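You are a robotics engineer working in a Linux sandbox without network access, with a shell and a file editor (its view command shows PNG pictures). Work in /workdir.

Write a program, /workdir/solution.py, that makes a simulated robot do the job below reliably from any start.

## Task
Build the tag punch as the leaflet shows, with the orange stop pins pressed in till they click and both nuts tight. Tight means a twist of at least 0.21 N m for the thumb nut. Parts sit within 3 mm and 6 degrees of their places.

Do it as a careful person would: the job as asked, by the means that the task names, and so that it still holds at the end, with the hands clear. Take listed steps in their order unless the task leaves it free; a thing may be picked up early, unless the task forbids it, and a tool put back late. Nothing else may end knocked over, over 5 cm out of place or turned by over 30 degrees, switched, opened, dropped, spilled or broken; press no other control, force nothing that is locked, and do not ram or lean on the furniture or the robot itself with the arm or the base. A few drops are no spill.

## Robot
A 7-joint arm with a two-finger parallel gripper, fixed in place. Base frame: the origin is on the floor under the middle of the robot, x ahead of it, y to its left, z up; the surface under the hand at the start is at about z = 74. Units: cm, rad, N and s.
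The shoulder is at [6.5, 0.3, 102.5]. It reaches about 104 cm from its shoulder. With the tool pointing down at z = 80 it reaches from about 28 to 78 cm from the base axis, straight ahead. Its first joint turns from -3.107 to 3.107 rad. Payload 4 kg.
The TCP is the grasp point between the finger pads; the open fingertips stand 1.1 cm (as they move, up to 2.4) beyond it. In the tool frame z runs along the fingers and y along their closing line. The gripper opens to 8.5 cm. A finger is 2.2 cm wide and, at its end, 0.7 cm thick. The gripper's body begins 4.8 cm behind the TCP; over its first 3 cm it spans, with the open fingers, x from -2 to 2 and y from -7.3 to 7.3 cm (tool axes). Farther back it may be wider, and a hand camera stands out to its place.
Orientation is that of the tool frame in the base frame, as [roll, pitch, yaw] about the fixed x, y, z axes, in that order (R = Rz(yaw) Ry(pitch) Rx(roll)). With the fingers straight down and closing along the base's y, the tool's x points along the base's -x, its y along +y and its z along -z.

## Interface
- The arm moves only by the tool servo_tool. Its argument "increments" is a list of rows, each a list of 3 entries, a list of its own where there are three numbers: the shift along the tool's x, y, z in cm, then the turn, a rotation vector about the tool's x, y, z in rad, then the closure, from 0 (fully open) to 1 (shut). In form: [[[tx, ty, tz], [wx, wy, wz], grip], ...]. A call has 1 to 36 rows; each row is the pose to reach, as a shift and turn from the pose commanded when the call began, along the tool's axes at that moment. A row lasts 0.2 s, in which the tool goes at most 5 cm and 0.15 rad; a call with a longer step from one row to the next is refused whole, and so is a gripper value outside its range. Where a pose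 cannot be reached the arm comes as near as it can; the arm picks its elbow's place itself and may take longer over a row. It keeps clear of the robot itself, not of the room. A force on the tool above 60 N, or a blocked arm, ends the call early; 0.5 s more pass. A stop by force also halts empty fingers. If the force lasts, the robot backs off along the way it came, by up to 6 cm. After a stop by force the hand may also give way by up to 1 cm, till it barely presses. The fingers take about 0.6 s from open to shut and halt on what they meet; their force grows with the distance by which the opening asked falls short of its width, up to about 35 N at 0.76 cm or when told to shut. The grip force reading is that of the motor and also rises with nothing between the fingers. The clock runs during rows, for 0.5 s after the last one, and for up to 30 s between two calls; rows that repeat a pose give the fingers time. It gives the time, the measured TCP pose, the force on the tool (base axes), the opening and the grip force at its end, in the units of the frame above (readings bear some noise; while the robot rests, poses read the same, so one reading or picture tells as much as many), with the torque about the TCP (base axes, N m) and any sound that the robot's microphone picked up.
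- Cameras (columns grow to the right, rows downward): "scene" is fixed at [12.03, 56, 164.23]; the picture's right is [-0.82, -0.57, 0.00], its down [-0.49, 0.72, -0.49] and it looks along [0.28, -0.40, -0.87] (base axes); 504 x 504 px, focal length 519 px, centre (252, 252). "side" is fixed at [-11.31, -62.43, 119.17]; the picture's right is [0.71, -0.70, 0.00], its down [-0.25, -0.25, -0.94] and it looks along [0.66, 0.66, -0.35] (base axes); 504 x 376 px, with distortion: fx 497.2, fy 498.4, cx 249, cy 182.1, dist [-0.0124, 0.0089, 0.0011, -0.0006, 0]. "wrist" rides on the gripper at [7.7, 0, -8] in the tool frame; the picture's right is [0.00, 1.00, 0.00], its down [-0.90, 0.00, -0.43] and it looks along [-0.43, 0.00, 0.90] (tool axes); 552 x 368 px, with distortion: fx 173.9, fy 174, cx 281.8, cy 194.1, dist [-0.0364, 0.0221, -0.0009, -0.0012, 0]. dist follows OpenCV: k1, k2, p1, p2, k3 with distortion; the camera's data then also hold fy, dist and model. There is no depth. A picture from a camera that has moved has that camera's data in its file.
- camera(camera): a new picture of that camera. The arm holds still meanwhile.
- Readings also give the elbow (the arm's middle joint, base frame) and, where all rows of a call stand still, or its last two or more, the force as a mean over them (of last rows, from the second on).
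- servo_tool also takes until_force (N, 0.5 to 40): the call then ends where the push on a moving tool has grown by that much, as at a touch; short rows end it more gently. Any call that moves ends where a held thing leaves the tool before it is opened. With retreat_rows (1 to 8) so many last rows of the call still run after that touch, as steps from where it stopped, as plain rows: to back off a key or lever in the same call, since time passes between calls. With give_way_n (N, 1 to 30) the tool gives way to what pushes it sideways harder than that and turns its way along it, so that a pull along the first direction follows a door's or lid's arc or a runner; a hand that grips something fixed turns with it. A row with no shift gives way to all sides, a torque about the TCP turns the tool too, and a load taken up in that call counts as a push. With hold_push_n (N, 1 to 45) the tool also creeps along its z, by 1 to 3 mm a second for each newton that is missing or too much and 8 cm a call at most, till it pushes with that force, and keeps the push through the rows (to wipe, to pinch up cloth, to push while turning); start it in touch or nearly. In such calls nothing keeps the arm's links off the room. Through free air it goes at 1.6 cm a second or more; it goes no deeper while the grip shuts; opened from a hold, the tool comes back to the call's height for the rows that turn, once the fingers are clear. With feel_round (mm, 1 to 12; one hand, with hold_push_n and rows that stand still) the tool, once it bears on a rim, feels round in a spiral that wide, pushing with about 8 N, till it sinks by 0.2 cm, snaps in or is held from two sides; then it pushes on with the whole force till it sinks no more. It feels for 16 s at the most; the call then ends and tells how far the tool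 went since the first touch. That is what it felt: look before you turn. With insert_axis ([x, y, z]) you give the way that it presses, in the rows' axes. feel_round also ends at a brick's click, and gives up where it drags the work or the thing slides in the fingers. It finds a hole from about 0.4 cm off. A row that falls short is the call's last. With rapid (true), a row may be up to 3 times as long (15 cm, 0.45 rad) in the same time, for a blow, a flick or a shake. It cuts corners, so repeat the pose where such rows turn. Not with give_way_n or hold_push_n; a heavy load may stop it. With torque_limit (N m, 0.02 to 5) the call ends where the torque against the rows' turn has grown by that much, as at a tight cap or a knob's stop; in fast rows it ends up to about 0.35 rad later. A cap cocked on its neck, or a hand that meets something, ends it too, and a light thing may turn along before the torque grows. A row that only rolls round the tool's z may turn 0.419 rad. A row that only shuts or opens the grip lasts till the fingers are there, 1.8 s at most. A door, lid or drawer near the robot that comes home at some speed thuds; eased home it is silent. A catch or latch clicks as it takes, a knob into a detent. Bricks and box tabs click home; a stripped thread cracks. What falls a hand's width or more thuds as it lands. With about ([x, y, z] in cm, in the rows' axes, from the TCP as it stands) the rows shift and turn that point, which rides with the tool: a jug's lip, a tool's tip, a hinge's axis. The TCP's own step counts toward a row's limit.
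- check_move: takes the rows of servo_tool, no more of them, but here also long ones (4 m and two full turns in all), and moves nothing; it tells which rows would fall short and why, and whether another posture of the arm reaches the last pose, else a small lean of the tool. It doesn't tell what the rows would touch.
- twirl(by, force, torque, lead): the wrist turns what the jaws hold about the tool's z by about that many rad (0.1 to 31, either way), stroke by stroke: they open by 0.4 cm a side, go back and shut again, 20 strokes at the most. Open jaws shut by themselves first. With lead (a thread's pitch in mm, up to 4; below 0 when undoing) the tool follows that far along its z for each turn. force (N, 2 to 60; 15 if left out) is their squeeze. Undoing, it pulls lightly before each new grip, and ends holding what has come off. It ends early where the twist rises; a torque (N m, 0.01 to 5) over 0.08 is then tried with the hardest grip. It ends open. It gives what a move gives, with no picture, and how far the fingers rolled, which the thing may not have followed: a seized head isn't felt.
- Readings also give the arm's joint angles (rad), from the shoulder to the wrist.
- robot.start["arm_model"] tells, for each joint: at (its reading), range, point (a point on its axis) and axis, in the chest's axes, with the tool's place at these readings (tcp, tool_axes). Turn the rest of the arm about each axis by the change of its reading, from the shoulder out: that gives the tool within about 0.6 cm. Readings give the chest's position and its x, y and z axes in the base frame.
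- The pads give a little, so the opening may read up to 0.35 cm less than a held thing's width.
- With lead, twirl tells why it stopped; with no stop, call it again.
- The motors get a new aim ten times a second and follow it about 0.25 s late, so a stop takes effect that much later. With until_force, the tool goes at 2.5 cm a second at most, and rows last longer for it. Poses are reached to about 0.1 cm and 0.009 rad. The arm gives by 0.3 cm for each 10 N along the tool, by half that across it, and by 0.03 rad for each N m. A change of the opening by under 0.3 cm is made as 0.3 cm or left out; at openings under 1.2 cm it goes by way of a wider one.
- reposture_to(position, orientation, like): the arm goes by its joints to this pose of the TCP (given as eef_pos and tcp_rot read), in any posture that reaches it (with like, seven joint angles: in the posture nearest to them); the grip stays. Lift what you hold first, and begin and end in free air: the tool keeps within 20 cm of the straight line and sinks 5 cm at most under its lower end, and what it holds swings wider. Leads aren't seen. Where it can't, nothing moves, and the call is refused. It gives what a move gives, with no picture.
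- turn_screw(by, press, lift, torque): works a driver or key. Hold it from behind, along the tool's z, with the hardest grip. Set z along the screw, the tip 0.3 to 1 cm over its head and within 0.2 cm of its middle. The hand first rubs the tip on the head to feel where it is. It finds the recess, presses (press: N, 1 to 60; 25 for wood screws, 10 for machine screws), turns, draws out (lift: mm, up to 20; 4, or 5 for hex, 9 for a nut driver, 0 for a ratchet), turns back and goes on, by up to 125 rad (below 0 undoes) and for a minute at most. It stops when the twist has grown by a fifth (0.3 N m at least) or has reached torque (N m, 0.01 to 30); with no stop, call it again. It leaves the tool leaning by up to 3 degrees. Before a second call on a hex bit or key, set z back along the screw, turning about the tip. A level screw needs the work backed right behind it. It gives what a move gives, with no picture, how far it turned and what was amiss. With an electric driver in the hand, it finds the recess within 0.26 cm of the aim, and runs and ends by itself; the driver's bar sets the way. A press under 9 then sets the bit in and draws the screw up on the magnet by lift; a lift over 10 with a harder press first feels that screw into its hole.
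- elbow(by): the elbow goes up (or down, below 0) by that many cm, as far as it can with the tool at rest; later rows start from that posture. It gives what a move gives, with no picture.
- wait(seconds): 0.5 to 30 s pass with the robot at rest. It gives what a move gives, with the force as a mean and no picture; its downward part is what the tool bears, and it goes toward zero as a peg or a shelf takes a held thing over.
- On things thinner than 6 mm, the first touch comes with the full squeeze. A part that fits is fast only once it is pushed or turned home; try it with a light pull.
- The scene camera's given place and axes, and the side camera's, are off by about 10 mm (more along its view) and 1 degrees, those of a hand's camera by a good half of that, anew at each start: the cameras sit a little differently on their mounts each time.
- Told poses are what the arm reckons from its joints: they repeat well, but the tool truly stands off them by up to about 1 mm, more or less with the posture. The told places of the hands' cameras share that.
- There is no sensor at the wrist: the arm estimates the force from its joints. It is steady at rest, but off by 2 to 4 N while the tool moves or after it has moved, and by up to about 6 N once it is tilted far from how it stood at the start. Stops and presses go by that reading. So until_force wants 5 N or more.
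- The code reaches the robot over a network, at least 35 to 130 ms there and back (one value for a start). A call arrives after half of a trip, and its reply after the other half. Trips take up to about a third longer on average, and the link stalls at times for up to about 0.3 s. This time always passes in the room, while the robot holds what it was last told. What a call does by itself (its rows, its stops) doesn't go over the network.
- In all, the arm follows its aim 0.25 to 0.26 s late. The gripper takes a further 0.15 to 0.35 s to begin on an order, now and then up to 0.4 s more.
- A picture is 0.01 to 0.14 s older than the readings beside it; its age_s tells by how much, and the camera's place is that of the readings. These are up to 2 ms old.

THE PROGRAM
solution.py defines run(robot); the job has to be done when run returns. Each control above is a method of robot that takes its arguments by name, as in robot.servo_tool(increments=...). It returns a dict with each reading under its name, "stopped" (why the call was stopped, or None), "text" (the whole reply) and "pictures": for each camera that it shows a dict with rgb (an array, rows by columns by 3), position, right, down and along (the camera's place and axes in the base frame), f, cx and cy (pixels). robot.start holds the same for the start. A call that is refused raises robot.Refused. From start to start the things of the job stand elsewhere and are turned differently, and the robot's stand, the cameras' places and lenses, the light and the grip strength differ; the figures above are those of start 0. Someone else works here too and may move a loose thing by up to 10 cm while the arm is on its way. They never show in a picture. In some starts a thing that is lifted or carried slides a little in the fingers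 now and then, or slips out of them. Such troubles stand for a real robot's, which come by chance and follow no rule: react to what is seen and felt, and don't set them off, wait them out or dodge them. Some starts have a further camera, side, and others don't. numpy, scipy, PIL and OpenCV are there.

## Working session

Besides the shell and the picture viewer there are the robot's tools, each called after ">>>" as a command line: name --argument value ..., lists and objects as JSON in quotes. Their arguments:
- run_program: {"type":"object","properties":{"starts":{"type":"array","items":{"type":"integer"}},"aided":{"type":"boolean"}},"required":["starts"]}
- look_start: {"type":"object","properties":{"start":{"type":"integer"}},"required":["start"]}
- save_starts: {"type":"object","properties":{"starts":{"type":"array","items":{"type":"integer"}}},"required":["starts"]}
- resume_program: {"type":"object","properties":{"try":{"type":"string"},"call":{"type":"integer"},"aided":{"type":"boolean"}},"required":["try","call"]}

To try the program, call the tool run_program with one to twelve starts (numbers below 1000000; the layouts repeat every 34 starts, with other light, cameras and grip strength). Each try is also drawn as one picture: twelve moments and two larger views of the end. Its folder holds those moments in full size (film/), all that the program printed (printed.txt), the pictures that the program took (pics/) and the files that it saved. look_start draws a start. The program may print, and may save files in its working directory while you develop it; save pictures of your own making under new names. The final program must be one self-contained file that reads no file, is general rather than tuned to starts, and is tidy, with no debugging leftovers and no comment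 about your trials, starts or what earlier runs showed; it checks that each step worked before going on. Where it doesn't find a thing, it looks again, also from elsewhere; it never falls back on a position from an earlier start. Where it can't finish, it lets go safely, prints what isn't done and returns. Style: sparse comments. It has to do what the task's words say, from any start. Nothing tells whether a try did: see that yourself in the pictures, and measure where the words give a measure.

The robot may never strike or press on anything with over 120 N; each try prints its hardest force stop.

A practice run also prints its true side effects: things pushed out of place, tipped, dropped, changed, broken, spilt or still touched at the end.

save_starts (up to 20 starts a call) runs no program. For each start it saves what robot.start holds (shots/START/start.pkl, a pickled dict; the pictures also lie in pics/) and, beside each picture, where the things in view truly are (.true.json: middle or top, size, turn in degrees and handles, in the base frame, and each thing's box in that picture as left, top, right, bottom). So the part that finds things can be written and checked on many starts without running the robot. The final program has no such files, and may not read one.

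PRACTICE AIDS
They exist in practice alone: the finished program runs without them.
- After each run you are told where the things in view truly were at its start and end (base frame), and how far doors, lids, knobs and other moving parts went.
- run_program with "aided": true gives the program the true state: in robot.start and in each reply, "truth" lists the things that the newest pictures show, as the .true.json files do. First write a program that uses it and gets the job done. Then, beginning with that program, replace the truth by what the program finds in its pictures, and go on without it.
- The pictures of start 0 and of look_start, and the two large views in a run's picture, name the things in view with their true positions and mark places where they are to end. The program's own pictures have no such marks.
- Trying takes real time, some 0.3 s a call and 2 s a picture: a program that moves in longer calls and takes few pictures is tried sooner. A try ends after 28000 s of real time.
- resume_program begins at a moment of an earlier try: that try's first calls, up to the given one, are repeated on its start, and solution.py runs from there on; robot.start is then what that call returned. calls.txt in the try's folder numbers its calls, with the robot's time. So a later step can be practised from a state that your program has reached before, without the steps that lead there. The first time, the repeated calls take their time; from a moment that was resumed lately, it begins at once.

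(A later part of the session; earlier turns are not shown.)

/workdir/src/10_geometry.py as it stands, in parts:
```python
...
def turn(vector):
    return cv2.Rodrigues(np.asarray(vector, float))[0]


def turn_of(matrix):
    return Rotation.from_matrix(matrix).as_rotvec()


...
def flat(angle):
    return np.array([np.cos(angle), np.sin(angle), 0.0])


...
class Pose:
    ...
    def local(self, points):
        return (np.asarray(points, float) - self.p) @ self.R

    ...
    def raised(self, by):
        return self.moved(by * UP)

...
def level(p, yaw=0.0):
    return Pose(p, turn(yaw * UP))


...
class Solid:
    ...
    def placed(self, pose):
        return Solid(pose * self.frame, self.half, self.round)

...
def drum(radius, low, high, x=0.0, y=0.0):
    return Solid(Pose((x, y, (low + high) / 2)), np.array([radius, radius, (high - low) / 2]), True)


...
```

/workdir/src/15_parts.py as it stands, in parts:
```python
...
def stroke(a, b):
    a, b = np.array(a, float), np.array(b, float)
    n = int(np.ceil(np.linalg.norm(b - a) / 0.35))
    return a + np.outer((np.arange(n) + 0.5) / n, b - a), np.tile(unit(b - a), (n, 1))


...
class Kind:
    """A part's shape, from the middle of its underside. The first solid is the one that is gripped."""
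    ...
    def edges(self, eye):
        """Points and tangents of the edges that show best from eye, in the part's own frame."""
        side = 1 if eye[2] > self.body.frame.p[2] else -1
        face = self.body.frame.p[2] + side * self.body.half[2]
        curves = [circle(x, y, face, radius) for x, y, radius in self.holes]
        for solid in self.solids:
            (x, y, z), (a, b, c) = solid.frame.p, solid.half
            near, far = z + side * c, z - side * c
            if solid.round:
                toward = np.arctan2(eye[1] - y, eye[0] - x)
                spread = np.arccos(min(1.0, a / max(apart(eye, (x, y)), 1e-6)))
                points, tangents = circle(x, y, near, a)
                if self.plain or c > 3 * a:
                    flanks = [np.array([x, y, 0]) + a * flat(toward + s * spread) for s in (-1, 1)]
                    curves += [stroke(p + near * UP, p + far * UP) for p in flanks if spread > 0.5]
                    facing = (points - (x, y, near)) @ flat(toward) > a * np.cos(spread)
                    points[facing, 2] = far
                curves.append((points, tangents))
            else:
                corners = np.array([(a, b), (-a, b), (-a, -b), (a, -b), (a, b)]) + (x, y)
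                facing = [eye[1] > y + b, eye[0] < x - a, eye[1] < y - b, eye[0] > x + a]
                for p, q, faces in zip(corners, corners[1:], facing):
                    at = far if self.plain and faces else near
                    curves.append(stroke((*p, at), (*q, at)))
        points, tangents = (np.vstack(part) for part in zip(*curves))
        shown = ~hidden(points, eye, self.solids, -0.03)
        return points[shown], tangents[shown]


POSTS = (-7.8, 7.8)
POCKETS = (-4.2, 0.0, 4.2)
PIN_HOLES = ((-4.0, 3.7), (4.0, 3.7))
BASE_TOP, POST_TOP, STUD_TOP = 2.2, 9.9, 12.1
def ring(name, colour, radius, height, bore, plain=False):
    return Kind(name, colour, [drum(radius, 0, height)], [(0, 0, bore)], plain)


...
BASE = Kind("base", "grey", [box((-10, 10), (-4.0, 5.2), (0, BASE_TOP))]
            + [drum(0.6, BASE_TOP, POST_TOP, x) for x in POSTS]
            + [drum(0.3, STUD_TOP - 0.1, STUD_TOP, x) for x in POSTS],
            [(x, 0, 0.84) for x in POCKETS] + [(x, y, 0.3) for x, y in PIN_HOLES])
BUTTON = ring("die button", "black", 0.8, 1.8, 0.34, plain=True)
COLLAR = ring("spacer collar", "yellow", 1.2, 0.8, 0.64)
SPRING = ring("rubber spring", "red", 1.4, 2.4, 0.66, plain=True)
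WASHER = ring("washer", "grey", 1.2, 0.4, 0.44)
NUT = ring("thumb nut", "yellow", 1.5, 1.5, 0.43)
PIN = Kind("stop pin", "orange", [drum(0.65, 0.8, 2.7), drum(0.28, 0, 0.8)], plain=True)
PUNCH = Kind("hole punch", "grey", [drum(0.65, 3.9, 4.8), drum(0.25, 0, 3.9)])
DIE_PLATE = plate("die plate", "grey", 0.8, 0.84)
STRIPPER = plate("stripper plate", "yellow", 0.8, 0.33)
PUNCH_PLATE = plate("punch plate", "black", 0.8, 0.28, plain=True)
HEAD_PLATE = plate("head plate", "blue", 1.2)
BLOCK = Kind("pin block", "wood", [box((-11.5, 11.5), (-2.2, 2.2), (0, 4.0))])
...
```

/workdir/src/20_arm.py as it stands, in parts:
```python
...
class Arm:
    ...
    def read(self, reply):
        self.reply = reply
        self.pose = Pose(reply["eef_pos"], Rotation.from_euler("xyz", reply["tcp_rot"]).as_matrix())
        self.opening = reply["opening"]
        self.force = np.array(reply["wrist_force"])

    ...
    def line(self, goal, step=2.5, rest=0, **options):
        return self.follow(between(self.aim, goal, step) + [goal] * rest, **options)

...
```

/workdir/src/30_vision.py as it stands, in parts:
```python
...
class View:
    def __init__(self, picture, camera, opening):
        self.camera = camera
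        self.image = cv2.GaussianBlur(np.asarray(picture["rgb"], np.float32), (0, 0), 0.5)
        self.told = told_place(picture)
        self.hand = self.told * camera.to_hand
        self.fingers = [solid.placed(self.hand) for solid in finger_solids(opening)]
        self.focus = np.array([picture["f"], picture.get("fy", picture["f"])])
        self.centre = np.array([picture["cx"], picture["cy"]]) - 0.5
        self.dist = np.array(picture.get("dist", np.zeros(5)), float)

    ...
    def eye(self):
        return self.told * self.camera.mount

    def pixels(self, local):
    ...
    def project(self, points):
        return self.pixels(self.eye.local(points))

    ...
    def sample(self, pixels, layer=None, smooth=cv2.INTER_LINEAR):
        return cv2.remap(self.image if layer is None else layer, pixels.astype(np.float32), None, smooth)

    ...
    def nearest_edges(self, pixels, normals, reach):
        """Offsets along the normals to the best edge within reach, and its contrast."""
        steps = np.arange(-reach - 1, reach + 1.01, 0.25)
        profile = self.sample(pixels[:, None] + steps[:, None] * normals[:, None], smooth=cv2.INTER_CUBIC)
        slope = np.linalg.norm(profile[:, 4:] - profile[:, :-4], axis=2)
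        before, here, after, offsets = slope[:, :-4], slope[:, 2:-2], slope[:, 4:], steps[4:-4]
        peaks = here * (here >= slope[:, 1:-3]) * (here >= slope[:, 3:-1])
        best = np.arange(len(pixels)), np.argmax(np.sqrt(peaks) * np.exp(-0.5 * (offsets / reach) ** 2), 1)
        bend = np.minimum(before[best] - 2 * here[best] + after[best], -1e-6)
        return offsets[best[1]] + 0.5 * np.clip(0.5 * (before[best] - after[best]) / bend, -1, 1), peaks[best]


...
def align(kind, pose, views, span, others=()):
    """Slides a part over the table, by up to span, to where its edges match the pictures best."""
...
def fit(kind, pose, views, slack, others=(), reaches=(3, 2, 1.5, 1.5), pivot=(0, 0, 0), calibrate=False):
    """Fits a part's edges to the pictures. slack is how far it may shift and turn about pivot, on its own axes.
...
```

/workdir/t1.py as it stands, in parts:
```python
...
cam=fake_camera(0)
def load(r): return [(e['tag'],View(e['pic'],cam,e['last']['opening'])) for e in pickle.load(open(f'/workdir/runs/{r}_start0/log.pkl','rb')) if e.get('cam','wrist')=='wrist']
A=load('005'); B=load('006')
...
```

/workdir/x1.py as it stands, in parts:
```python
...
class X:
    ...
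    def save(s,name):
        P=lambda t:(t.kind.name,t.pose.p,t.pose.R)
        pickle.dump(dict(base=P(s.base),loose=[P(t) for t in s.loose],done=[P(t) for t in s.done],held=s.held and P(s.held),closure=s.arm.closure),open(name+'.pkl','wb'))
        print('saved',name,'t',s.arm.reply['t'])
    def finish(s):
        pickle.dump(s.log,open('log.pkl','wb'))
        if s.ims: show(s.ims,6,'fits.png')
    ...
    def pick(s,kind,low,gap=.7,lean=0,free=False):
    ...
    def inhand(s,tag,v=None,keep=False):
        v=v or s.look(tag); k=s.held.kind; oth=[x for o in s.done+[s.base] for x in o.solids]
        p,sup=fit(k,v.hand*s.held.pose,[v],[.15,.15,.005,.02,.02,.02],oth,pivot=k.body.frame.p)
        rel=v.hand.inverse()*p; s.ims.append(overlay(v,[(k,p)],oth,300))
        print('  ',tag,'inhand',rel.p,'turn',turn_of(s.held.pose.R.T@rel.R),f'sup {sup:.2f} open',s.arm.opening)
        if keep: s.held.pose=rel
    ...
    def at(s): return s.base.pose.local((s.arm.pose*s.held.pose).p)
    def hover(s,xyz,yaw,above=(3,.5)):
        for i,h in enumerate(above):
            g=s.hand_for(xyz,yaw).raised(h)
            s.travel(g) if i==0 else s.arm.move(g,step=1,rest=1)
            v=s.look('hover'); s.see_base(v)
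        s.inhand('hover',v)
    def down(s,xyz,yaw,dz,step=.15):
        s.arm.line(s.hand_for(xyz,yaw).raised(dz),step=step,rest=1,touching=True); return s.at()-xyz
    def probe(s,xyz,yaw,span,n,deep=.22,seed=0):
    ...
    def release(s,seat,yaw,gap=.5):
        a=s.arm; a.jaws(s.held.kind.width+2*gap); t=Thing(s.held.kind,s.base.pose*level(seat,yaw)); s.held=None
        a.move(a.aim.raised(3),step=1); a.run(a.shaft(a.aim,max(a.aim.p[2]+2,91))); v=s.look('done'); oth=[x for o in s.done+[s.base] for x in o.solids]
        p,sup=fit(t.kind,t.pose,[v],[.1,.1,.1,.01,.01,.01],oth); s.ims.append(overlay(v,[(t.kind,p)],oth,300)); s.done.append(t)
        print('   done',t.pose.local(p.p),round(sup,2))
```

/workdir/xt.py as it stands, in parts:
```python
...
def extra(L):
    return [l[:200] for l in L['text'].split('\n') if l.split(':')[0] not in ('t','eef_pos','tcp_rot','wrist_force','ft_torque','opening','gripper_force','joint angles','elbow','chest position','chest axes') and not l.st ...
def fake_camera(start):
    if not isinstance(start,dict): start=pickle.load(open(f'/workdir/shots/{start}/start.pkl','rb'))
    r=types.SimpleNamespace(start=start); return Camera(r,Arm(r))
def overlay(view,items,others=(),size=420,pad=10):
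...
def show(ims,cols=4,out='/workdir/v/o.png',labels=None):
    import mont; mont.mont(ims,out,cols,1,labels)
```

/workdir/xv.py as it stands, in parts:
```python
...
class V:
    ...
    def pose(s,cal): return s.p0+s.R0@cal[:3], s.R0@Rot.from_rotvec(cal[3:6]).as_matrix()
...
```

```bash
cd /workdir && python3 - <<'E'
s=open('src/30_vision.py').read()
s=s.replace('''        self.image = cv2.GaussianBlur(np.asarray(picture["rgb"], np.float32), (0, 0), 0.5)
''','''        # Blur mixes light, not pixel values, so edges are found in linear light.
        self.light = cv2.GaussianBlur((np.asarray(picture["rgb"], np.float32) / 255) ** 2.2, (0, 0), 0.5)
        self.image = 255 * self.light ** (1 / 2.2)
''')
s=s.replace('''        profile = self.sample(pixels[:, None] + steps[:, None] * normals[:, None], smooth=cv2.INTER_CUBIC)
        slope = np.linalg.norm(profile[:, 4:] - profile[:, :-4], axis=2)
''','''        profile = self.sample(pixels[:, None] + steps[:, None] * normals[:, None], self.light, cv2.INTER_CUBIC)
        profile *= 116 / (np.abs(profile).mean(1, keepdims=True) + 0.004) ** 0.55
        slope = np.linalg.norm(profile[:, 4:] - profile[:, :-4], axis=2)
''')
open('src/30_vision.py','w').write(s)
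s=open('src/15_parts.py').read()
s=s.replace('''                if self.plain or c > 3 * a:
                    flanks = [np.array([x, y, 0]) + a * flat(toward + s * spread) for s in (-1, 1)]
                    curves += [stroke(p + near * UP, p + far * UP) for p in flanks if spread > 0.5]
                    facing = (points - (x, y, near)) @ flat(toward) > a * np.cos(spread)
                    points[facing, 2] = far
                curves.append((points, tangents))
''','''                curves.append((points, tangents))
                if self.plain or c > 3 * a:
                    flanks = [np.array([x, y, 0]) + a * flat(toward + s * spread) for s in (-1, 1)]
                    curves += [stroke(p + near * UP, p + far * UP) for p in flanks if spread > 0.5]
                    facing = (points - (x, y, near)) @ flat(toward) > a * np.cos(spread)
                    curves.append((points[facing] + (far - near) * UP, tangents[facing]))
''')
open('src/15_parts.py','w').write(s)
E
cat > t4.py <<'E'
from xt import *
from scipy.optimize import minimize
cam=fake_camera(0); cam.mount=Pose([0.462,0.124,0.521],turn([-0.002,0.0004,0.0144]))
def load(r): return [(e['tag'],View(e['pic'],cam,e['last']['opening'])) for e in pickle.load(open(f'/workdir/runs/{r}_start0/log.pkl','rb')) if e.get('cam','wrist')=='wrist']
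A=load('005'); B=load('006'); C=load('010')
base,s=fit(BASE,level((46.39,12.347,74),-1.854),[v for t,v in A if t=='base'],[1,1,.3,.003,.003,.1],reaches=(4,3,2,1.5,1.5),calibrate=True)
print(base.p,turn_of(base.R),s,cam.mount.p,turn_of(cam.mount.R))
def dims(make,x0,pose,vs,oth=[],zfree=.3):
    x=np.array(x0,float)
    for it in range(4):
        k=make(*x); pose,sup=fit(k,pose,vs,[.3,.3,zfree,1e-3,1e-3,.05],oth)
        J=[];R=[]
        for v in vs:
            P,N=v.edges(k,pose,oth)
            if len(P)<8: continue
            u=v.project(P); off,c=v.nearest_edges(u,N,1.5); cols=[]
            for i in range(len(x)):
                y=x.copy(); y[i]+=.01; Q=v.project(pose.at(make(*y).edges(pose.local(v.eye.p))[0])); Q0=v.project(pose.at(k.edges(pose.local(v.eye.p))[0]))
                j=np.linalg.norm(Q[None]-u[:,None],axis=2).argmin(1); d=((Q[j]-u)*N).sum(1)/.01; d[np.linalg.norm(Q[j]-u,axis=1)>.3]=0; cols.append(d)
            for e in np.eye(3)*[1,1,zfree>.1]: cols.append(((v.project(P+.01*e)-u)*N).sum(1)/.01)
            w=np.sqrt(np.clip((c-5)/25,0,1)/(1+(off/.5)**2)); J.append(np.array(cols).T*w[:,None]); R.append(off*w)
        x+=np.linalg.lstsq(np.vstack(J),np.concatenate(R),rcond=1e-3)[0][:len(x)]
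    print(k.name,x,pose.p,round(sup,2))
G=lambda t,L=B:[v for tt,v in L if tt==t]
dims(lambda r,h,b:ring('button','',r,h,b,True),[.8,1.8,.36],level((43.263,25.919,73.96)),G('button')+G('die button',C)[:2]+G('die button at',C)[:1])
dims(lambda r,h,b:ring('spring','',r,h,b,True),[1.38,2.4,.68],level((58.385,12.573,73.9)),G('spring'))
dims(lambda r,b:ring('collar','',r,.8,b),[1.2,.66],level((42.143,30.171,73.9)),G('collar'))
dims(lambda r,b:ring('nut','',r,1.5,b),[1.5,.45],level((29.022,12.948,73.93)),G('nut'))
dims(lambda r,b:ring('washer','',r,.4,b),[1.2,.45],level((57.469,40.231,75.035)),G('washer'))
dims(lambda r,h,s:Kind('punch','',[drum(r,3.9,h),drum(s,0,3.9)]),[.62,4.8,.25],level((29.853,-1.371,73.95)),G('punch'))
dims(lambda r,h:Kind('pin','',[drum(r,0,h)],plain=True),[.65,1.9],level((55.5,-9.94,78)),G('pin')+G('stop pin',C)+G('stop pin at',C))
dims(lambda a,b,p,q:Kind('die','',[box((-a,a),(-b,b),(0,.8))],[(x,0,p) for x in POSTS]+[(x,0,q) for x in POCKETS]),[9.7,2,.64,.84],level((39.005,40.462,75.188),.05),G('dplate'))
dims(lambda a,b,p,q:Kind('strip','',[box((-a,a),(-b,b),(0,.8))],[(x,0,p) for x in POSTS]+[(x,0,q) for x in POCKETS]),[9.7,2,.64,.33],level((39.254,-19.163,75.188),.26),G('splate'))
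dims(lambda a,b,p,q:Kind('pp','',[box((-a,a),(-b,b),(0,.8))],[(x,0,p) for x in POSTS]+[(x,0,q) for x in POCKETS],True),[9.7,2,.64,.28],level((38.6,48.25,75.188),.05),G('dplate'))
dims(lambda a,b,c,p,q,r,t,h:Kind('base','',[box((-a,a),(-b,c),(0,2.2))]+[drum(r,2.2,9.9,x) for x in POSTS]+[drum(t,12,h,x) for x in POSTS],[(x,0,p) for x in POCKETS]+[(x,y,q) for x,y in PIN_HOLES]),[10,4,5.2,.84,.3,.6,.3,12.1],base,G('base',A))
dims(lambda a,b,h:Kind('block','',[box((-a,a),(-b,b),(0,4))]),[11.5,2.2,4],align(BLOCK,level((51,-9.4,74),-.1),G('block'),.8),G('block')+G('pin'))
E
python3 t4.py
```

```text
[46.387 12.347 73.951] [-0.001  0.002 -1.854] 0.9151541980227239 [0.461 0.116 0.518] [-0.002  0.     0.015]
button [0.815 1.651 0.368] [43.268 25.924 74.018] 0.8
spring [1.327 2.64  0.721] [58.331 12.529 73.652] 0.91
collar [1.16  0.673] [42.152 30.17  73.906] 0.95
nut [1.462 0.471] [29.016 12.951 73.928] 0.85
washer [1.168 0.463] [57.474 40.22  75.052] 1.0
punch [0.608 4.659 0.248] [29.857 -1.377 74.088] 0.89
pin [0.647 1.867] [55.48  -9.883 78.196] 0.73
die [9.721 2.009 0.634 0.862] [39.002 40.452 75.141] 1.0
strip [9.686 1.989 0.646 0.366] [ 39.25  -19.154  75.163] 1.0
pp [9.723 1.984 0.666 0.315] [38.595 48.264 75.137] 0.84
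base [ 9.988  3.987  5.2    0.836  0.328  0.599  0.287 12.172] [46.382 12.348 73.949] 0.93
block [11.472  2.191  4.   ] [51.301 -9.481 74.324] 0.9
```

```bash
cd /workdir && python3 - <<'E'
s=open('src/15_parts.py').read()
s=s.replace('0.8, 1.8, 0.34, plain','0.8, 1.8, 0.37, plain').replace('1.2, 0.8, 0.64)','1.17, 0.8, 0.67)').replace('1.4, 2.4, 0.66,','1.36, 2.4, 0.7,').replace('1.2, 0.4, 0.44','1.17, 0.4, 0.46').replace('1.5, 1.5, 0.43','1.46, 1.5, 0.47').replace('drum(0.65, 3.9, 4.8)','drum(0.62, 3.9, 4.75)').replace('0.8, 0.84)','0.8, 0.86)').replace('0.8, 0.33)','0.8, 0.36)').replace('0.8, 0.28,','0.8, 0.32,').replace('(x, y, 0.3) for','(x, y, 0.33) for').replace('drum(0.3, STUD_TOP','drum(0.29, STUD_TOP')
open('src/15_parts.py','w').write(s)
E
sed -i 's/Pose(\[0.462,0.124,0.521\],turn(\[-0.002,0.0004,0.0144\]))/Pose([0.461,0.116,0.518],turn([-0.002,0.0004,0.0146]))/' x1.py
cat > solution.py <<'E'
import sys; sys.path.insert(0,'/workdir')
from x1 import *
def run(robot):
    x=X(robot,'/workdir/runs/010_start0/s2.pkl'); a=x.arm
    try:
        e=np.array([*PIN_HOLES[0],2.2]); yaw=np.pi/2
        # off the hole first, to find the peg's length
        o=e+[.9,0,0]; x.down(o,yaw,.5)
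        for dz in np.arange(0,-1.3,-.1):
            r=x.down(o,yaw,dz); print('off %.1f'%dz,r*10,a.force[2])
            if r[2]-dz>.2: break
        z0=r[2]; x.down(o,yaw,.5); x.down(e,yaw,.5)
        x.probe(e+[0,0,z0],yaw,.16,30)
        x.down(e,yaw,.5)
        for dz in np.arange(z0,z0-2.3,-.15):
            r=x.down(e,yaw,dz); print('in %.2f'%dz,r*10,a.force,extra(a.reply))
            if a.force[2]>42: break
        x.inhand('pressed')
    finally: x.finish()
E
```

```text
(no output)
```

>>> resume_program --try "010_start0" --call 135

```text
start 0: the program ran to its end; ended at 318 s after 88 calls; force stops 0; side effects: punch lay is still touched; picture: runs/011_start0/film.png
truly, at the start (base frame, cm): punch base middle [47.1, 12.1, 80.1], turned -106.0 degrees; die plate middle [39.1, 40.4, 75.6], turned 3.0 degrees; stripper plate middle [39.2, -19.3, 75.6], turned 15.0 degrees; punch plate middle [38.7, 48.2, 75.6], turned 3.0 degrees; head plate middle [49.6, -29.8, 75.6], turned -31.0 degrees; die button middle [43.4, 25.9, 74.9], turned -74.0 degrees; hole punch middle [29.9, -1.4, 76.4], turned -9.0 degrees; die button middle [36.8, 5.5, 74.9], turned -19.0 degrees; hole punch middle [36.9, -8.1, 76.4], turned -45.0 degrees; die button middle [35.8, 11.7, 74.9], turned 170.0 degrees; hole punch middle [52.7, -1.5, 76.4], turned 91.0 degrees; spacer collar middle [42.3, 30.1, 74.4], turned -177.0 degrees; rubber spring middle [58.5, 5.4, 75.2], turned -40.0 degrees; washer middle [57.6, 40.2, 75.3], turned -91.0 degrees; spacer collar middle [50.4, 31.3, 74.4], turned 1.0 degrees; rubber spring middle [58.5, 12.4, 75.2], turned -116.0 degrees
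truly, at the end (base frame, cm): punch base middle [47.1, 12.1, 80.1], turned -106.0 degrees; die plate middle [39.1, 40.4, 75.6], turned 3.0 degrees; stripper plate middle [39.2, -19.3, 75.6], turned 15.0 degrees; punch plate middle [38.7, 48.2, 75.6], turned 3.0 degrees; head plate middle [49.6, -29.8, 75.6], turned -31.0 degrees; die button middle [47.7, 16.3, 76.1], turned 120.0 degrees; hole punch middle [29.9, -1.4, 76.4], turned -9.0 degrees; die button middle [46.5, 12.3, 76.1], turned -45.0 degrees; hole punch middle [36.9, -8.1, 76.4], turned -45.0 degrees; die button middle [45.3, 8.3, 76.1], turned -163.0 degrees; hole punch middle [52.7, -1.5, 76.4], turned 91.0 degrees; spacer collar middle [42.3, 30.1, 74.4], turned -177.0 degrees; rubber spring middle [58.5, 5.4, 75.2], turned -40.0 degrees; washer middle [57.6, 40.2, 75.3], turned -91.0 degrees; spacer collar middle [50.4, 31.3, 74.4], turned 1.0 degrees; rubber spring middle [58.5, 12.4, 75.2], turned -116.0 degrees
off 0.0 [ 0.226  0.185 -0.119] 4.1
off -0.1 [ 0.034  0.13  -1.019] 4.2
off -0.2 [ 0.131  0.158 -1.919] 2.8
off -0.3 [ 0.227  0.259 -2.821] 3.1
off -0.4 [ 0.227  0.259 -2.821] 5.3
off -0.5 [ 0.227  0.259 -2.821] 7.2
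(-0.1 -1.0 z-1.1 F4) (-0.4 -1.6 z-1.1 F5) (-0.2 -1.3 z-1.1 F4) (-0.1 -1.1 z-0.8 F4) (0.2 -0.2 z-0.5 F6) (-1.7 0.8 z-0.4 F5) (1.4 -1.6 z-0.4 F6) (1.4 1.2 z-0.3 F7) (0.0 1.0 z-0.3 F7) (-1.6 2.0 z-0.2 F6) (-1.3 0.9 z-0.2 F6) (-1.7 1.7 z-0.2 F5) (-0.4 -0.1 z-0.2 F7) (0.1 0.7 z-0.2 F6) (1.4 1.4 z-0.1 F5) (-0.4 0.4 z-0.1 F6) (0.6 1.6 z-0.1 F6) (-0.1 1.3 z-0.1 F5) (-0.5 -0.1 z-0.1 F7) (-0.7 0.5 z-0.1 F7) (-0.5 0.5 z-0.1 F6) (-1.6 -0.9 z-0.0 F6) (-1.0 0.7 z-0.0 F6) (-0.5 1.5 z-0.0 F6) (0.2 0.9 z-0.0 F6) (0.1 1.8 z-0.0 F7) (0.6 1.3 z-0.0 F8) (0.9 0.7 z-0.0 F7) (1.5 -0.0 z-0.0 F8) (-0.0 0.4 z-0.0 F6) 
in -0.28 [ 0.04   0.012 -2.92 ] [-0.8  0.6  1.2] []
in -0.43 [-0.168  0.442 -3.122] [-1.4 -0.1  4.1] []
in -0.58 [-0.168  0.442 -3.122] [-1.7 -0.3  6.2] []
in -0.73 [-0.241  0.442 -3.121] [-3.1 -0.8 10. ] []
in -0.88 [-0.269  0.538 -3.121] [-3.4 -1.  11.9] []
in -1.03 [-0.269  0.538 -3.121] [-4.7 -1.1 15.8] []
in -1.18 [-0.269  0.538 -3.121] [-5.1 -1.4 17.8] []
in -1.33 [-0.269  0.538 -3.121] [-6.2 -1.7 21.8] []
in -1.48 [-0.297  0.634 -3.121] [-7.  -2.  23.8] []
in -1.63 [-0.297  0.634 -3.121] [-8.  -2.4 27.8] []
in -1.78 [-0.393  0.606 -3.121] [-8.8 -2.3 29.4] []
in -1.93 [-0.453  0.996 -3.422] [-9.3 -2.5 33. ] []
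in -2.08 [-0.515  1.386 -4.223] [-7.9 -1.8 34.3] []
in -2.23 [-0.498  1.615 -4.924] [-7.4 -2.3 35. ] []
in -2.38 [-0.574  2.344 -6.024] [-7.6 -2.7 36.7] []
in -2.53 [-0.623  3.433 -7.825] [-6.4 -2.5 35.4] []
   pressed inhand [-0.067 -0.186  3.69 ] turn [-0. -0.  0.] sup 0.12 open 1.36
```

```bash
cd /workdir && cat > solution.py <<'E'
import sys; sys.path.insert(0,'/workdir')
from x1 import *
def run(robot):
    x=X(robot,'/workdir/runs/010_start0/s2.pkl'); a=x.arm
    try:
        e=np.array([*PIN_HOLES[0],2.2])+[-.02,-.135,-.28]; yaw=np.pi/2
        x.down(e,yaw,.5)
        x.probe(e,yaw,.08,30,deep=.35)
        for k in range(10):
            x.down(e,yaw,.3); r=x.down(e+np.r_[np.random.RandomState(k).uniform(-.04,.04,2)*(k>0),0],yaw,-.3); print('try',r*10,a.force[2])
            if r[2]<-.07: break
        for dz in np.arange(-.4,-2.3,-.15):
            a.line(a.aim.raised(-.15),rest=1,touching=True); print('in %.2f'%dz,(x.at()-e)*10,a.force,extra(a.reply))
            if a.force[2]>30 or extra(a.reply): break
        x.inhand('pressed')
    finally: x.finish()
E
```

```text
(no output)
```

>>> resume_program --try "010_start0" --call 135

```text
start 0: the program ran to its end; ended at 299 s after 75 calls; force stops 0; side effects: punch lay is still touched; picture: runs/012_start0/film.png
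truly, at the start (base frame, cm): punch base middle [47.1, 12.1, 80.1], turned -106.0 degrees; die plate middle [39.1, 40.4, 75.6], turned 3.0 degrees; stripper plate middle [39.2, -19.3, 75.6], turned 15.0 degrees; punch plate middle [38.7, 48.2, 75.6], turned 3.0 degrees; head plate middle [49.6, -29.8, 75.6], turned -31.0 degrees; die button middle [43.4, 25.9, 74.9], turned -74.0 degrees; hole punch middle [29.9, -1.4, 76.4], turned -9.0 degrees; die button middle [36.8, 5.5, 74.9], turned -19.0 degrees; hole punch middle [36.9, -8.1, 76.4], turned -45.0 degrees; die button middle [35.8, 11.7, 74.9], turned 170.0 degrees; hole punch middle [52.7, -1.5, 76.4], turned 91.0 degrees; spacer collar middle [42.3, 30.1, 74.4], turned -177.0 degrees; rubber spring middle [58.5, 5.4, 75.2], turned -40.0 degrees; washer middle [57.6, 40.2, 75.3], turned -91.0 degrees; spacer collar middle [50.4, 31.3, 74.4], turned 1.0 degrees; rubber spring middle [58.5, 12.4, 75.2], turned -116.0 degrees
truly, at the end (base frame, cm): punch base middle [47.1, 12.1, 80.1], turned -106.0 degrees; die plate middle [39.1, 40.4, 75.6], turned 3.0 degrees; stripper plate middle [39.2, -19.3, 75.6], turned 15.0 degrees; punch plate middle [38.7, 48.2, 75.6], turned 3.0 degrees; head plate middle [49.6, -29.8, 75.6], turned -31.0 degrees; die button middle [47.7, 16.3, 76.1], turned 120.0 degrees; hole punch middle [29.9, -1.4, 76.4], turned -9.0 degrees; die button middle [46.5, 12.3, 76.1], turned -45.0 degrees; hole punch middle [36.9, -8.1, 76.4], turned -45.0 degrees; die button middle [45.3, 8.3, 76.1], turned -163.0 degrees; hole punch middle [52.7, -1.5, 76.4], turned 91.0 degrees; spacer collar middle [42.3, 30.1, 74.4], turned -177.0 degrees; rubber spring middle [58.5, 5.4, 75.2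], turned -40.0 degrees; washer middle [57.6, 40.2, 75.3], turned -91.0 degrees; spacer collar middle [50.4, 31.3, 74.4], turned 1.0 degrees; rubber spring middle [58.5, 12.4, 75.2], turned -116.0 degrees
(0.0 0.0 z-2.0 F8) (-0.1 0.2 z-1.9 F7) (-0.2 0.4 z-1.9 F5) (0.0 0.5 z-1.9 F8) (0.1 -0.0 z-1.9 F7) (0.1 0.2 z-1.8 F6) (-0.0 0.4 z-1.8 F7) (-0.1 0.1 z-1.7 F7) (-0.3 0.3 z-1.7 F7) (-0.0 0.1 z-1.6 F5) (0.0 0.2 z-1.6 F8) (-0.2 0.3 z-1.5 F6) (-0.1 0.5 z-1.5 F7) (-0.1 0.2 z-1.5 F7) (-0.2 0.2 z-1.5 F7) (0.1 0.1 z-1.5 F5) (-0.3 -0.0 z-1.5 F6) (0.0 -0.0 z-1.5 F6) (-0.1 0.2 z-1.4 F7) (-0.1 0.5 z-1.4 F5) (-0.0 -0.1 z-1.4 F6) (0.0 0.3 z-1.4 F7) (-0.1 0.0 z-1.4 F5) (-0.2 0.2 z-1.3 F7) (-0.1 0.0 z-1.3 F6) (-1.3 0.8 z-0.2 F8) (-1.4 -0.3 z-0.0 F10) (-1.2 0.4 z-0.0 F8) (-1.2 0.9 z-0.0 F8) (-1.1 0.8 z0.1 F8) 
try [-0.175  0.303 -1.525] 5.8
in -0.40 [-0.243  0.18  -1.925] [-2.1 -1.3  6.9] []
in -0.55 [-0.078  0.331 -2.625] [-2.3 -1.5  9.5] []
in -0.70 [-0.078  0.331 -2.925] [-3.  -1.6 12. ] []
in -0.85 [-0.146  0.208 -3.625] [-3.  -1.8 13.5] []
in -1.00 [-0.146  0.208 -4.025] [-3.7 -1.7 16.2] []
in -1.15 [-0.146  0.208 -4.625] [-4.3 -1.5 18.6] []
in -1.30 [-0.183  0.207 -4.925] [-5.1 -1.9 20.3] []
in -1.45 [-0.183  0.207 -5.125] [-5.6 -2.  22.5] []
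in -1.60 [-0.183  0.208 -5.525] [-6.1 -2.6 24.7] []
in -1.75 [-0.333  0.372 -9.225] [-5.3 -3.2 20.5] ['heard: snap']
   pressed inhand [-0.131  0.034  3.69 ] turn [ 0.002 -0.008 -0.   ] sup 0.75 open 1.36
```

```bash
cd /workdir
tail -3 runs/012_start0/calls.txt
sed -i 's/drum(0.65, 0.8, 2.7), drum(0.28, 0, 0.8)/drum(0.65, 0.9, 2.6), drum(0.28, 0, 0.9)/' src/15_parts.py
cat >> x1.py <<'E'
    def slide(s,xyz,yaw,to,step=.5,tag='dn'):
        out=[]
        for dz in np.r_[np.arange(0,to,-step),to]:
            r=s.down(xyz,yaw,dz,.25); out.append('%.1f:(%.1f %.1f %.1f)F%.0f,%.0f,%.0f'%(dz,r[0]*10,r[1]*10,(r[2]-dz)*10,*s.arm.force))
            if r[2]-dz>.3: break
        print('  ',tag,*out); return r[2]-dz<=.3
E
cat > solution.py <<'E'
import sys; sys.path.insert(0,'/workdir')
from x1 import *
def run(robot):
    x=X(robot,'/workdir/runs/010_start0/s2.pkl'); a=x.arm
    try:
        yaw=np.pi/2; a.aim=a.pose
        x.release((*PIN_HOLES[0],1.3),yaw)
        next(t for t in x.loose if t.kind is PIN).pose.p[2]=77.48
        x.pick(PIN,1.25); e=np.array([*PIN_HOLES[1],2.2])
        x.hover(e,yaw); x.slide(e,yaw,-.3,.15)
        a.line(a.aim.raised(-2.0),step=.2,rest=1,touching=True); print(x.at()-e,a.force,extra(a.reply))
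        a.line(a.aim.raised(1.1),step=.3,rest=1,touching=True); print(x.at()-e,a.force,extra(a.reply))
        x.release((*PIN_HOLES[1],1.3),yaw)
        x.save('s3')
        x.pick(DIE_PLATE,.15); e=np.array([0,0,12.1])
        x.hover(e,0,(2,.5)); x.save('s4')
        if not x.slide(e,0,-9.7): return
        x.release((0,0,2.2),0)
        for px in POSTS:
            x.pick(COLLAR,.1); e=np.array([px,0,12.1]); yaw=np.pi/2
            x.hover(e,yaw,(2,.5))
            if not x.slide(e,yaw,-7.0): return
            x.release((px,0,3.0),yaw)
        x.pick(STRIPPER,.15); e=np.array([0,0,12.1])
        x.hover(e,0,(2,.5))
        if not x.slide(e,0,-8.1): return
        x.release((0,0,3.8),0); x.save('s5')
    finally: x.finish()
E
```

```text
208 297.3 s servo_tool
209 298.4 s servo_tool
210 298.5 s camera
```

```bash
cd /workdir && sed -i 's/yaw=np.pi\/2; a.aim=a.pose/yaw=np.pi\/2; a.follow([a.aim.raised(.85)],touching=True); a.aim=a.pose; print(a.force)/' solution.py
```

```text
(no output)
```

>>> resume_program --try "012_start0" --call 210

```text
start 0: the program ran to its end; ended at 516 s after 174 calls; force stops 0; side effects: none; picture: runs/013_start0/film.png
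truly, at the start (base frame, cm): punch base middle [47.1, 12.1, 80.1], turned -106.0 degrees; die plate middle [39.1, 40.4, 75.6], turned 3.0 degrees; stripper plate middle [39.2, -19.3, 75.6], turned 15.0 degrees; punch plate middle [38.7, 48.2, 75.6], turned 3.0 degrees; head plate middle [49.6, -29.8, 75.6], turned -31.0 degrees; die button middle [43.4, 25.9, 74.9], turned -74.0 degrees; hole punch middle [29.9, -1.4, 76.4], turned -9.0 degrees; die button middle [36.8, 5.5, 74.9], turned -19.0 degrees; hole punch middle [36.9, -8.1, 76.4], turned -45.0 degrees; die button middle [35.8, 11.7, 74.9], turned 170.0 degrees; hole punch middle [52.7, -1.5, 76.4], turned 91.0 degrees; spacer collar middle [42.3, 30.1, 74.4], turned -177.0 degrees; rubber spring middle [58.5, 5.4, 75.2], turned -40.0 degrees; washer middle [57.6, 40.2, 75.3], turned -91.0 degrees; spacer collar middle [50.4, 31.3, 74.4], turned 1.0 degrees; rubber spring middle [58.5, 12.4, 75.2], turned -116.0 degrees
truly, at the end (base frame, cm): punch base middle [47.1, 12.1, 80.1], turned -106.0 degrees; die plate middle [46.5, 12.3, 76.6], turned -106.0 degrees; stripper plate middle [46.5, 12.3, 78.2], turned -106.0 degrees; punch plate middle [38.7, 48.2, 75.6], turned 3.0 degrees; head plate middle [49.6, -29.8, 75.6], turned -31.0 degrees; die button middle [47.7, 16.3, 76.1], turned 120.0 degrees; hole punch middle [29.9, -1.4, 76.4], turned -9.0 degrees; die button middle [46.5, 12.3, 76.1], turned -45.0 degrees; hole punch middle [36.9, -8.1, 76.4], turned -45.0 degrees; die button middle [45.3, 8.3, 76.1], turned -163.0 degrees; hole punch middle [52.7, -1.5, 76.4], turned 91.0 degrees; spacer collar middle [48.6, 19.8, 77.4], turned 116.0 degrees; rubber spring middle [58.5, 5.4, 75.2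], turned -40.0 degrees; washer middle [57.6, 40.2, 75.3], turned -91.0 degrees; spacer collar middle [44.3, 4.8, 77.4], turned -45.0 degrees; rubber spring middle [58.5, 12.4, 75.2], turned -116.0 degrees
 [0.042 0.024] open 2.3 rel [0.023 0.01  2.517] F [-0.7 -0.6  3.7]
   lift inhand [-0.043  0.084  2.517] turn [ 0.005 -0.015  0.   ] sup 0.87 open 2.3
   base [0.052 0.02 ] -0.0006 0.85
   base [-0.025 -0.006] -0.0004 0.87
   hover inhand [-0.043  0.069  2.517] turn [-0.008 -0.014 -0.   ] sup 0.77 open 2.3
   dn 0.0:(-0.3 -0.2 -0.6)F1,-2,3 -0.5:(-0.1 -0.0 -0.6)F-0,-1,3 -1.0:(-0.1 0.1 -0.1)F-0,0,2 -1.5:(0.1 0.3 -0.0)F0,0,3 -2.0:(0.1 0.2 -0.3)F-1,2,3 -2.5:(0.4 0.1 -0.3)F-2,-0,3 -3.0:(0.2 0.3 -0.2)F0,-0,4 -3.5:(-0.0 0.4 -0.5)F-2,0,4 -4.0:(0.2 0.3 -0.5)F0,1,3 -4.5:(0.0 0.6 -0.3)F-0,3,4 -5.0:(-0.0 0.5 -0.6)F0,1,2 -5.5:(-0.0 0.3 -0.4)F0,-0,4 -6.0:(0.3 0.1 -0.5)F0,-0,4 -6.5:(0.3 0.1 -0.3)F-1,-0,4 -7.0:(0.2 0.2 -0.3)F-0,1,3
   done [-0.002  0.008  0.025] 0.76
pick spacer collar room 1.2 sup 0.87 0.91 d [-0.036 -0.016] open 2.42 rel [-0.033  0.006  2.572] F [-0.2  0.6  0.7]
   lift inhand [-0.057  0.098  2.572] turn [-0.008 -0.01   0.   ] sup 0.73 open 2.42
   base [-0.018 -0.022] 0.0007 0.89
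   base [-0.029  0.009] -0.0003 0.87
   hover inhand [-0.063  0.072  2.572] turn [-0.003 -0.007 -0.   ] sup 0.80 open 2.42
   dn 0.0:(-0.1 -0.2 -0.6)F-1,0,4 -0.5:(0.3 -0.3 -0.3)F-0,0,4 -1.0:(0.1 -0.0 -0.6)F-0,0,3 -1.5:(-0.2 -0.0 -0.3)F-0,1,2 -2.0:(0.1 0.3 -0.3)F-0,-0,3 -2.5:(0.1 -0.2 -0.8)F1,0,4 -3.0:(0.0 -0.2 -0.6)F0,-1,4 -3.5:(-0.1 -0.3 -0.4)F-0,-1,2 -4.0:(-0.3 0.4 -0.2)F0,-1,2 -4.5:(-0.0 0.3 -0.4)F0,-1,3 -5.0:(0.0 0.4 -0.6)F-1,-1,3 -5.5:(-0.2 -0.1 -0.8)F1,0,4 -6.0:(-0.4 0.1 -0.6)F-0,1,4 -6.5:(-0.4 0.2 -0.5)F0,0,3 -7.0:(-0.3 0.2 -0.3)F-0,2,2
   done [0.027 0.01  0.056] 0.88
pick stripper plate room 1.1 sup 1.00 0.99 d [-0.001 -0.005] open 4.02 rel [0.003 0.015 2.368] F [-1.3 -0.9  3. ]
   lift inhand [0.016 0.069 2.362] turn [-0.002  0.003 -0.001] sup 0.88 open 4.02
   base [ 0.    -0.049] 0.0037 0.98
   base [-0.015  0.044] -0.0049 0.93
   hover inhand [0.002 0.092 2.362] turn [-0.009  0.002 -0.   ] sup 0.90 open 4.02
   dn 0.0:(0.1 0.4 -1.0)F1,-1,-1 -0.5:(-0.2 0.2 -0.6)F-2,-0,-2 -1.0:(0.3 0.2 -0.5)F-1,-0,-1 -1.5:(-0.3 0.1 -0.2)F1,1,-1 -2.0:(-0.5 0.2 -0.6)F0,1,-3 -2.5:(-0.4 0.4 -0.2)F-1,-2,-2 -3.0:(-0.0 0.5 -0.6)F-1,-1,-1 -3.5:(0.0 0.2 -0.6)F0,-1,0 -4.0:(0.2 0.2 -0.4)F0,-1,0 -4.5:(-0.0 0.3 -0.6)F0,0,-1 -5.0:(0.2 0.3 -0.4)F-1,-0,-1 -5.5:(0.1 0.1 -1.0)F-0,0,-1 -6.0:(0.1 0.3 -1.0)F-1,-0,-1 -6.5:(0.1 0.4 -1.1)F-0,1,0 -7.0:(-0.0 0.3 -0.4)F0,1,-2 -7.5:(0.2 0.1 -0.8)F-0,-0,-1 -8.0:(0.1 0.0 -0.5)F0,-2,-0 -8.1:(0.2 -0.0 -0.7)F-2,-3,1
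   done [0.04  0.038 0.019] 1.0
saved s5 t 516.0
```

```bash
cd /workdir && head -24 runs/013_start0/printed.txt | cut -c1-330; tail -1 runs/013_start0/calls.txt
```

```text
[-0.9 -1.7  5.2]
   done [ 0.025 -0.056  0.047] 0.87
pick stop pin room 1.2 sup 0.72 0.62 d [0.033 0.038] open 1.36 rel [ 0.061 -0.058  3.721] F [0.9 0.6 2.3]
   lift inhand [0.092 0.074 3.72 ] turn [ 0.001 -0.024  0.   ] sup 0.50 open 1.36
   base [-0.014  0.026] -0.0001 0.94
   base [ 0.    -0.033] 0.0011 0.98
   hover inhand [0.161 0.049 3.721] turn [-0.008 -0.01  -0.   ] sup 0.41 open 1.36
   dn 0.0:(-0.6 -0.8 -0.1)F0,0,2 -0.1:(-0.7 -0.7 1.0)F-1,1,4 -0.3:(-0.6 -0.5 1.5)F-2,3,7
[-0.082  0.134 -0.837] [-7.7 -0.4 33. ] []
[-0.082  0.142 -0.837] [0.  0.6 9.9] []
   done [0.027 0.01  0.02 ] 0.93
saved s3 t 334.9
pick die plate room 1.3 sup 1.00 0.99 d [0.02  0.001] open 4.02 rel [0.051 0.043 2.44 ] F [0.4 0.6 3. ]
   lift inhand [0.07  0.067 2.427] turn [ 0.007  0.004 -0.002] sup 0.99 open 4.02
   base [ 0.001 -0.103] 0.0064 0.96
   base [-0.008  0.106] -0.0066 1.0
   hover inhand [0.076 0.08  2.429] turn [ 0.002  0.004 -0.002] sup 0.79 open 4.02
saved s4 t 355.4
   dn 0.0:(-0.0 0.1 -0.4)F-0,0,-2 -0.5:(-0.2 0.1 -0.3)F-1,-0,-1 -1.0:(-0.5 0.1 -0.6)F-1,-1,-2 -1.5:(-0.2 0.2 -0.2)F-2,1,-2 -2.0:(-0.2 0.3 0.1)F-1,-1,-1 -2.5:(-0.5 0.1 0.0)F-1,0,-1 -3.0:(-0.2 -0.6 0.1)F-0,-1,-2 -3.5:(-0.2 -0.4 -0.2)F-1,1,-2 -4.0:(-0.1 -0.4 -0.4)F-1,2,-1 -4.5:(-0.2 -0.3 -0.8)F-2,-1,-3 -5.0:(-0.2 -0.4 -0.1)F-1,-0,-
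   done [ 0.001 -0.013 -0.061] 0.81
pick spacer collar room 1.2 sup 0.96 0.89 d [0.042 0.024] open 2.3 rel [0.023 0.01  2.517] F [-0.7 -0.6  3.7]
   lift inhand [-0.043  0.084  2.517] turn [ 0.005 -0.015  0.   ] sup 0.87 open 2.3
   base [0.052 0.02 ] -0.0006 0.85
   base [-0.025 -0.006] -0.0004 0.87
384 516.1 s camera
```

View /workdir/runs/013_start0/fits.png

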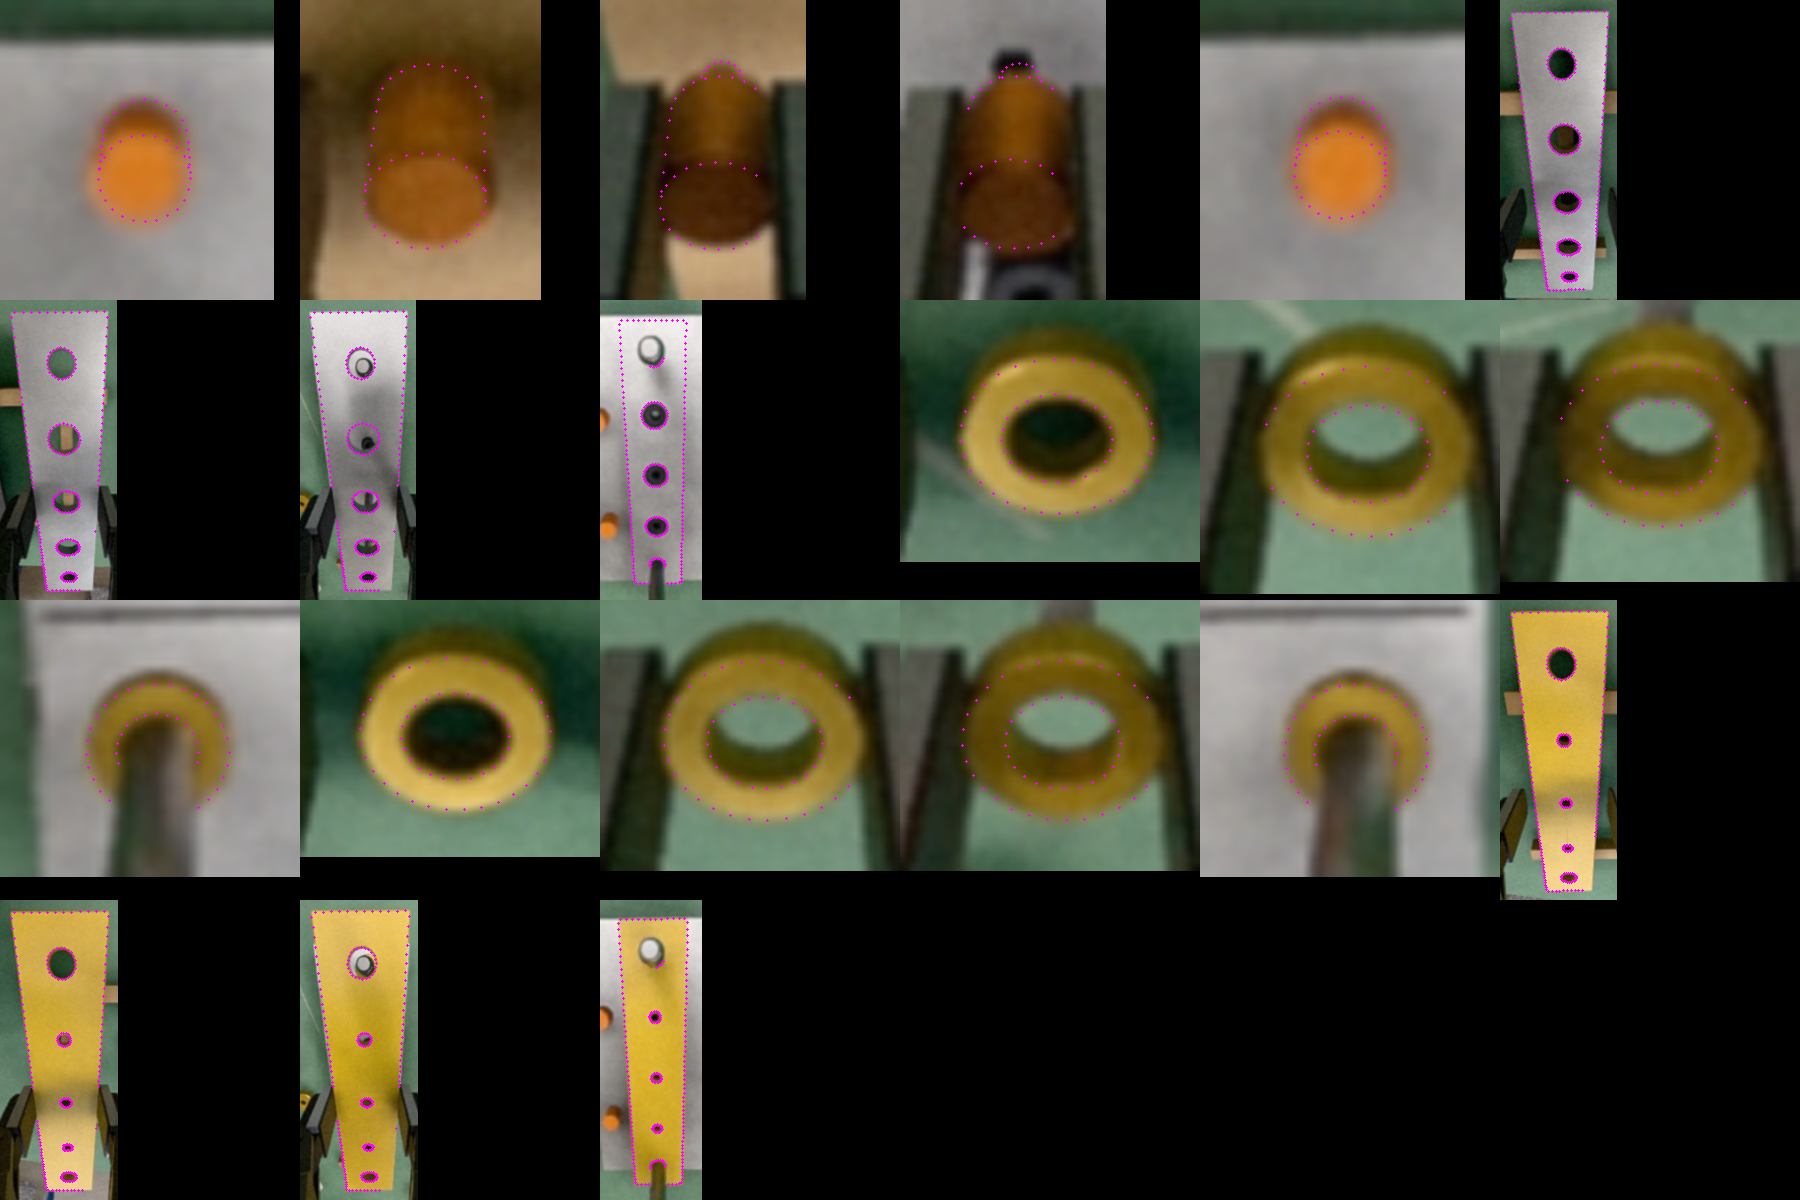

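```bash
cd /workdir && cat > t5.py <<'E'
from xt import *
cam=fake_camera(0); cam.mount=Pose([0.461,0.116,0.518],turn([-0.002,0.0004,0.0146]))
L=[(e['tag'],View(e['pic'],cam,e['last']['opening'])) for e in pickle.load(open('/workdir/runs/013_start0/log.pkl','rb'))]
print([t for t,v in L])
base=level((46.39,12.347,73.96),-1.854); ims=[]
vs=[v for t,v in L[7:] if t in('done','hover','spacer collar')]
for x,y in PIN_HOLES:
    oth=[s.placed(base) for s in BASE.solids]
    ok=[v for v in vs if fit(PIN,base*level((x,y,1.3)),[v],[.05,.05,.2,1e-3,1e-3,1e-3],oth)[1]>.55]
    p,s=fit(PIN,base*level((x,y,1.3)),ok,[.05,.05,.4,.01,.01,1e-3],oth); print(len(ok),base.local(p.p),s)
    ims+=[overlay(v,[(PIN,base*level((x,y,1.3)))],oth,300) for v in ok[:6]]
show(ims,6)
E
python3 t5.py; sed -n '222,232p' runs/013_start0/calls.txt
```

```text
['done', 'stop pin', 'stop pin', 'stop pin at', 'lift', 'hover', 'hover', 'done', 'die plate', 'die plate', 'die plate at', 'lift', 'hover', 'hover', 'done', 'spacer collar', 'spacer collar', 'spacer collar at', 'lift', 'hover', 'hover', 'done', 'spacer collar', 'spacer collar', 'spacer collar at', 'lift', 'hover', 'hover', 'done', 'stripper plate', 'stripper plate', 'stripper plate at', 'lift', 'hover', 'hover', 'done']
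12 [-3.985  3.783  1.298] 0.7197696737044146
11 [4.021 3.817 1.699] 0.7409638554216867
222 312.7 s servo_tool
223 312.8 s camera
224 314.3 s servo_tool
225 316.1 s servo_tool
226 316.2 s camera
227 320.7 s servo_tool
228 320.8 s camera
229 322.2 s servo_tool
230 322.4 s camera
231 323.8 s servo_tool
232 324.9 s servo_tool
```

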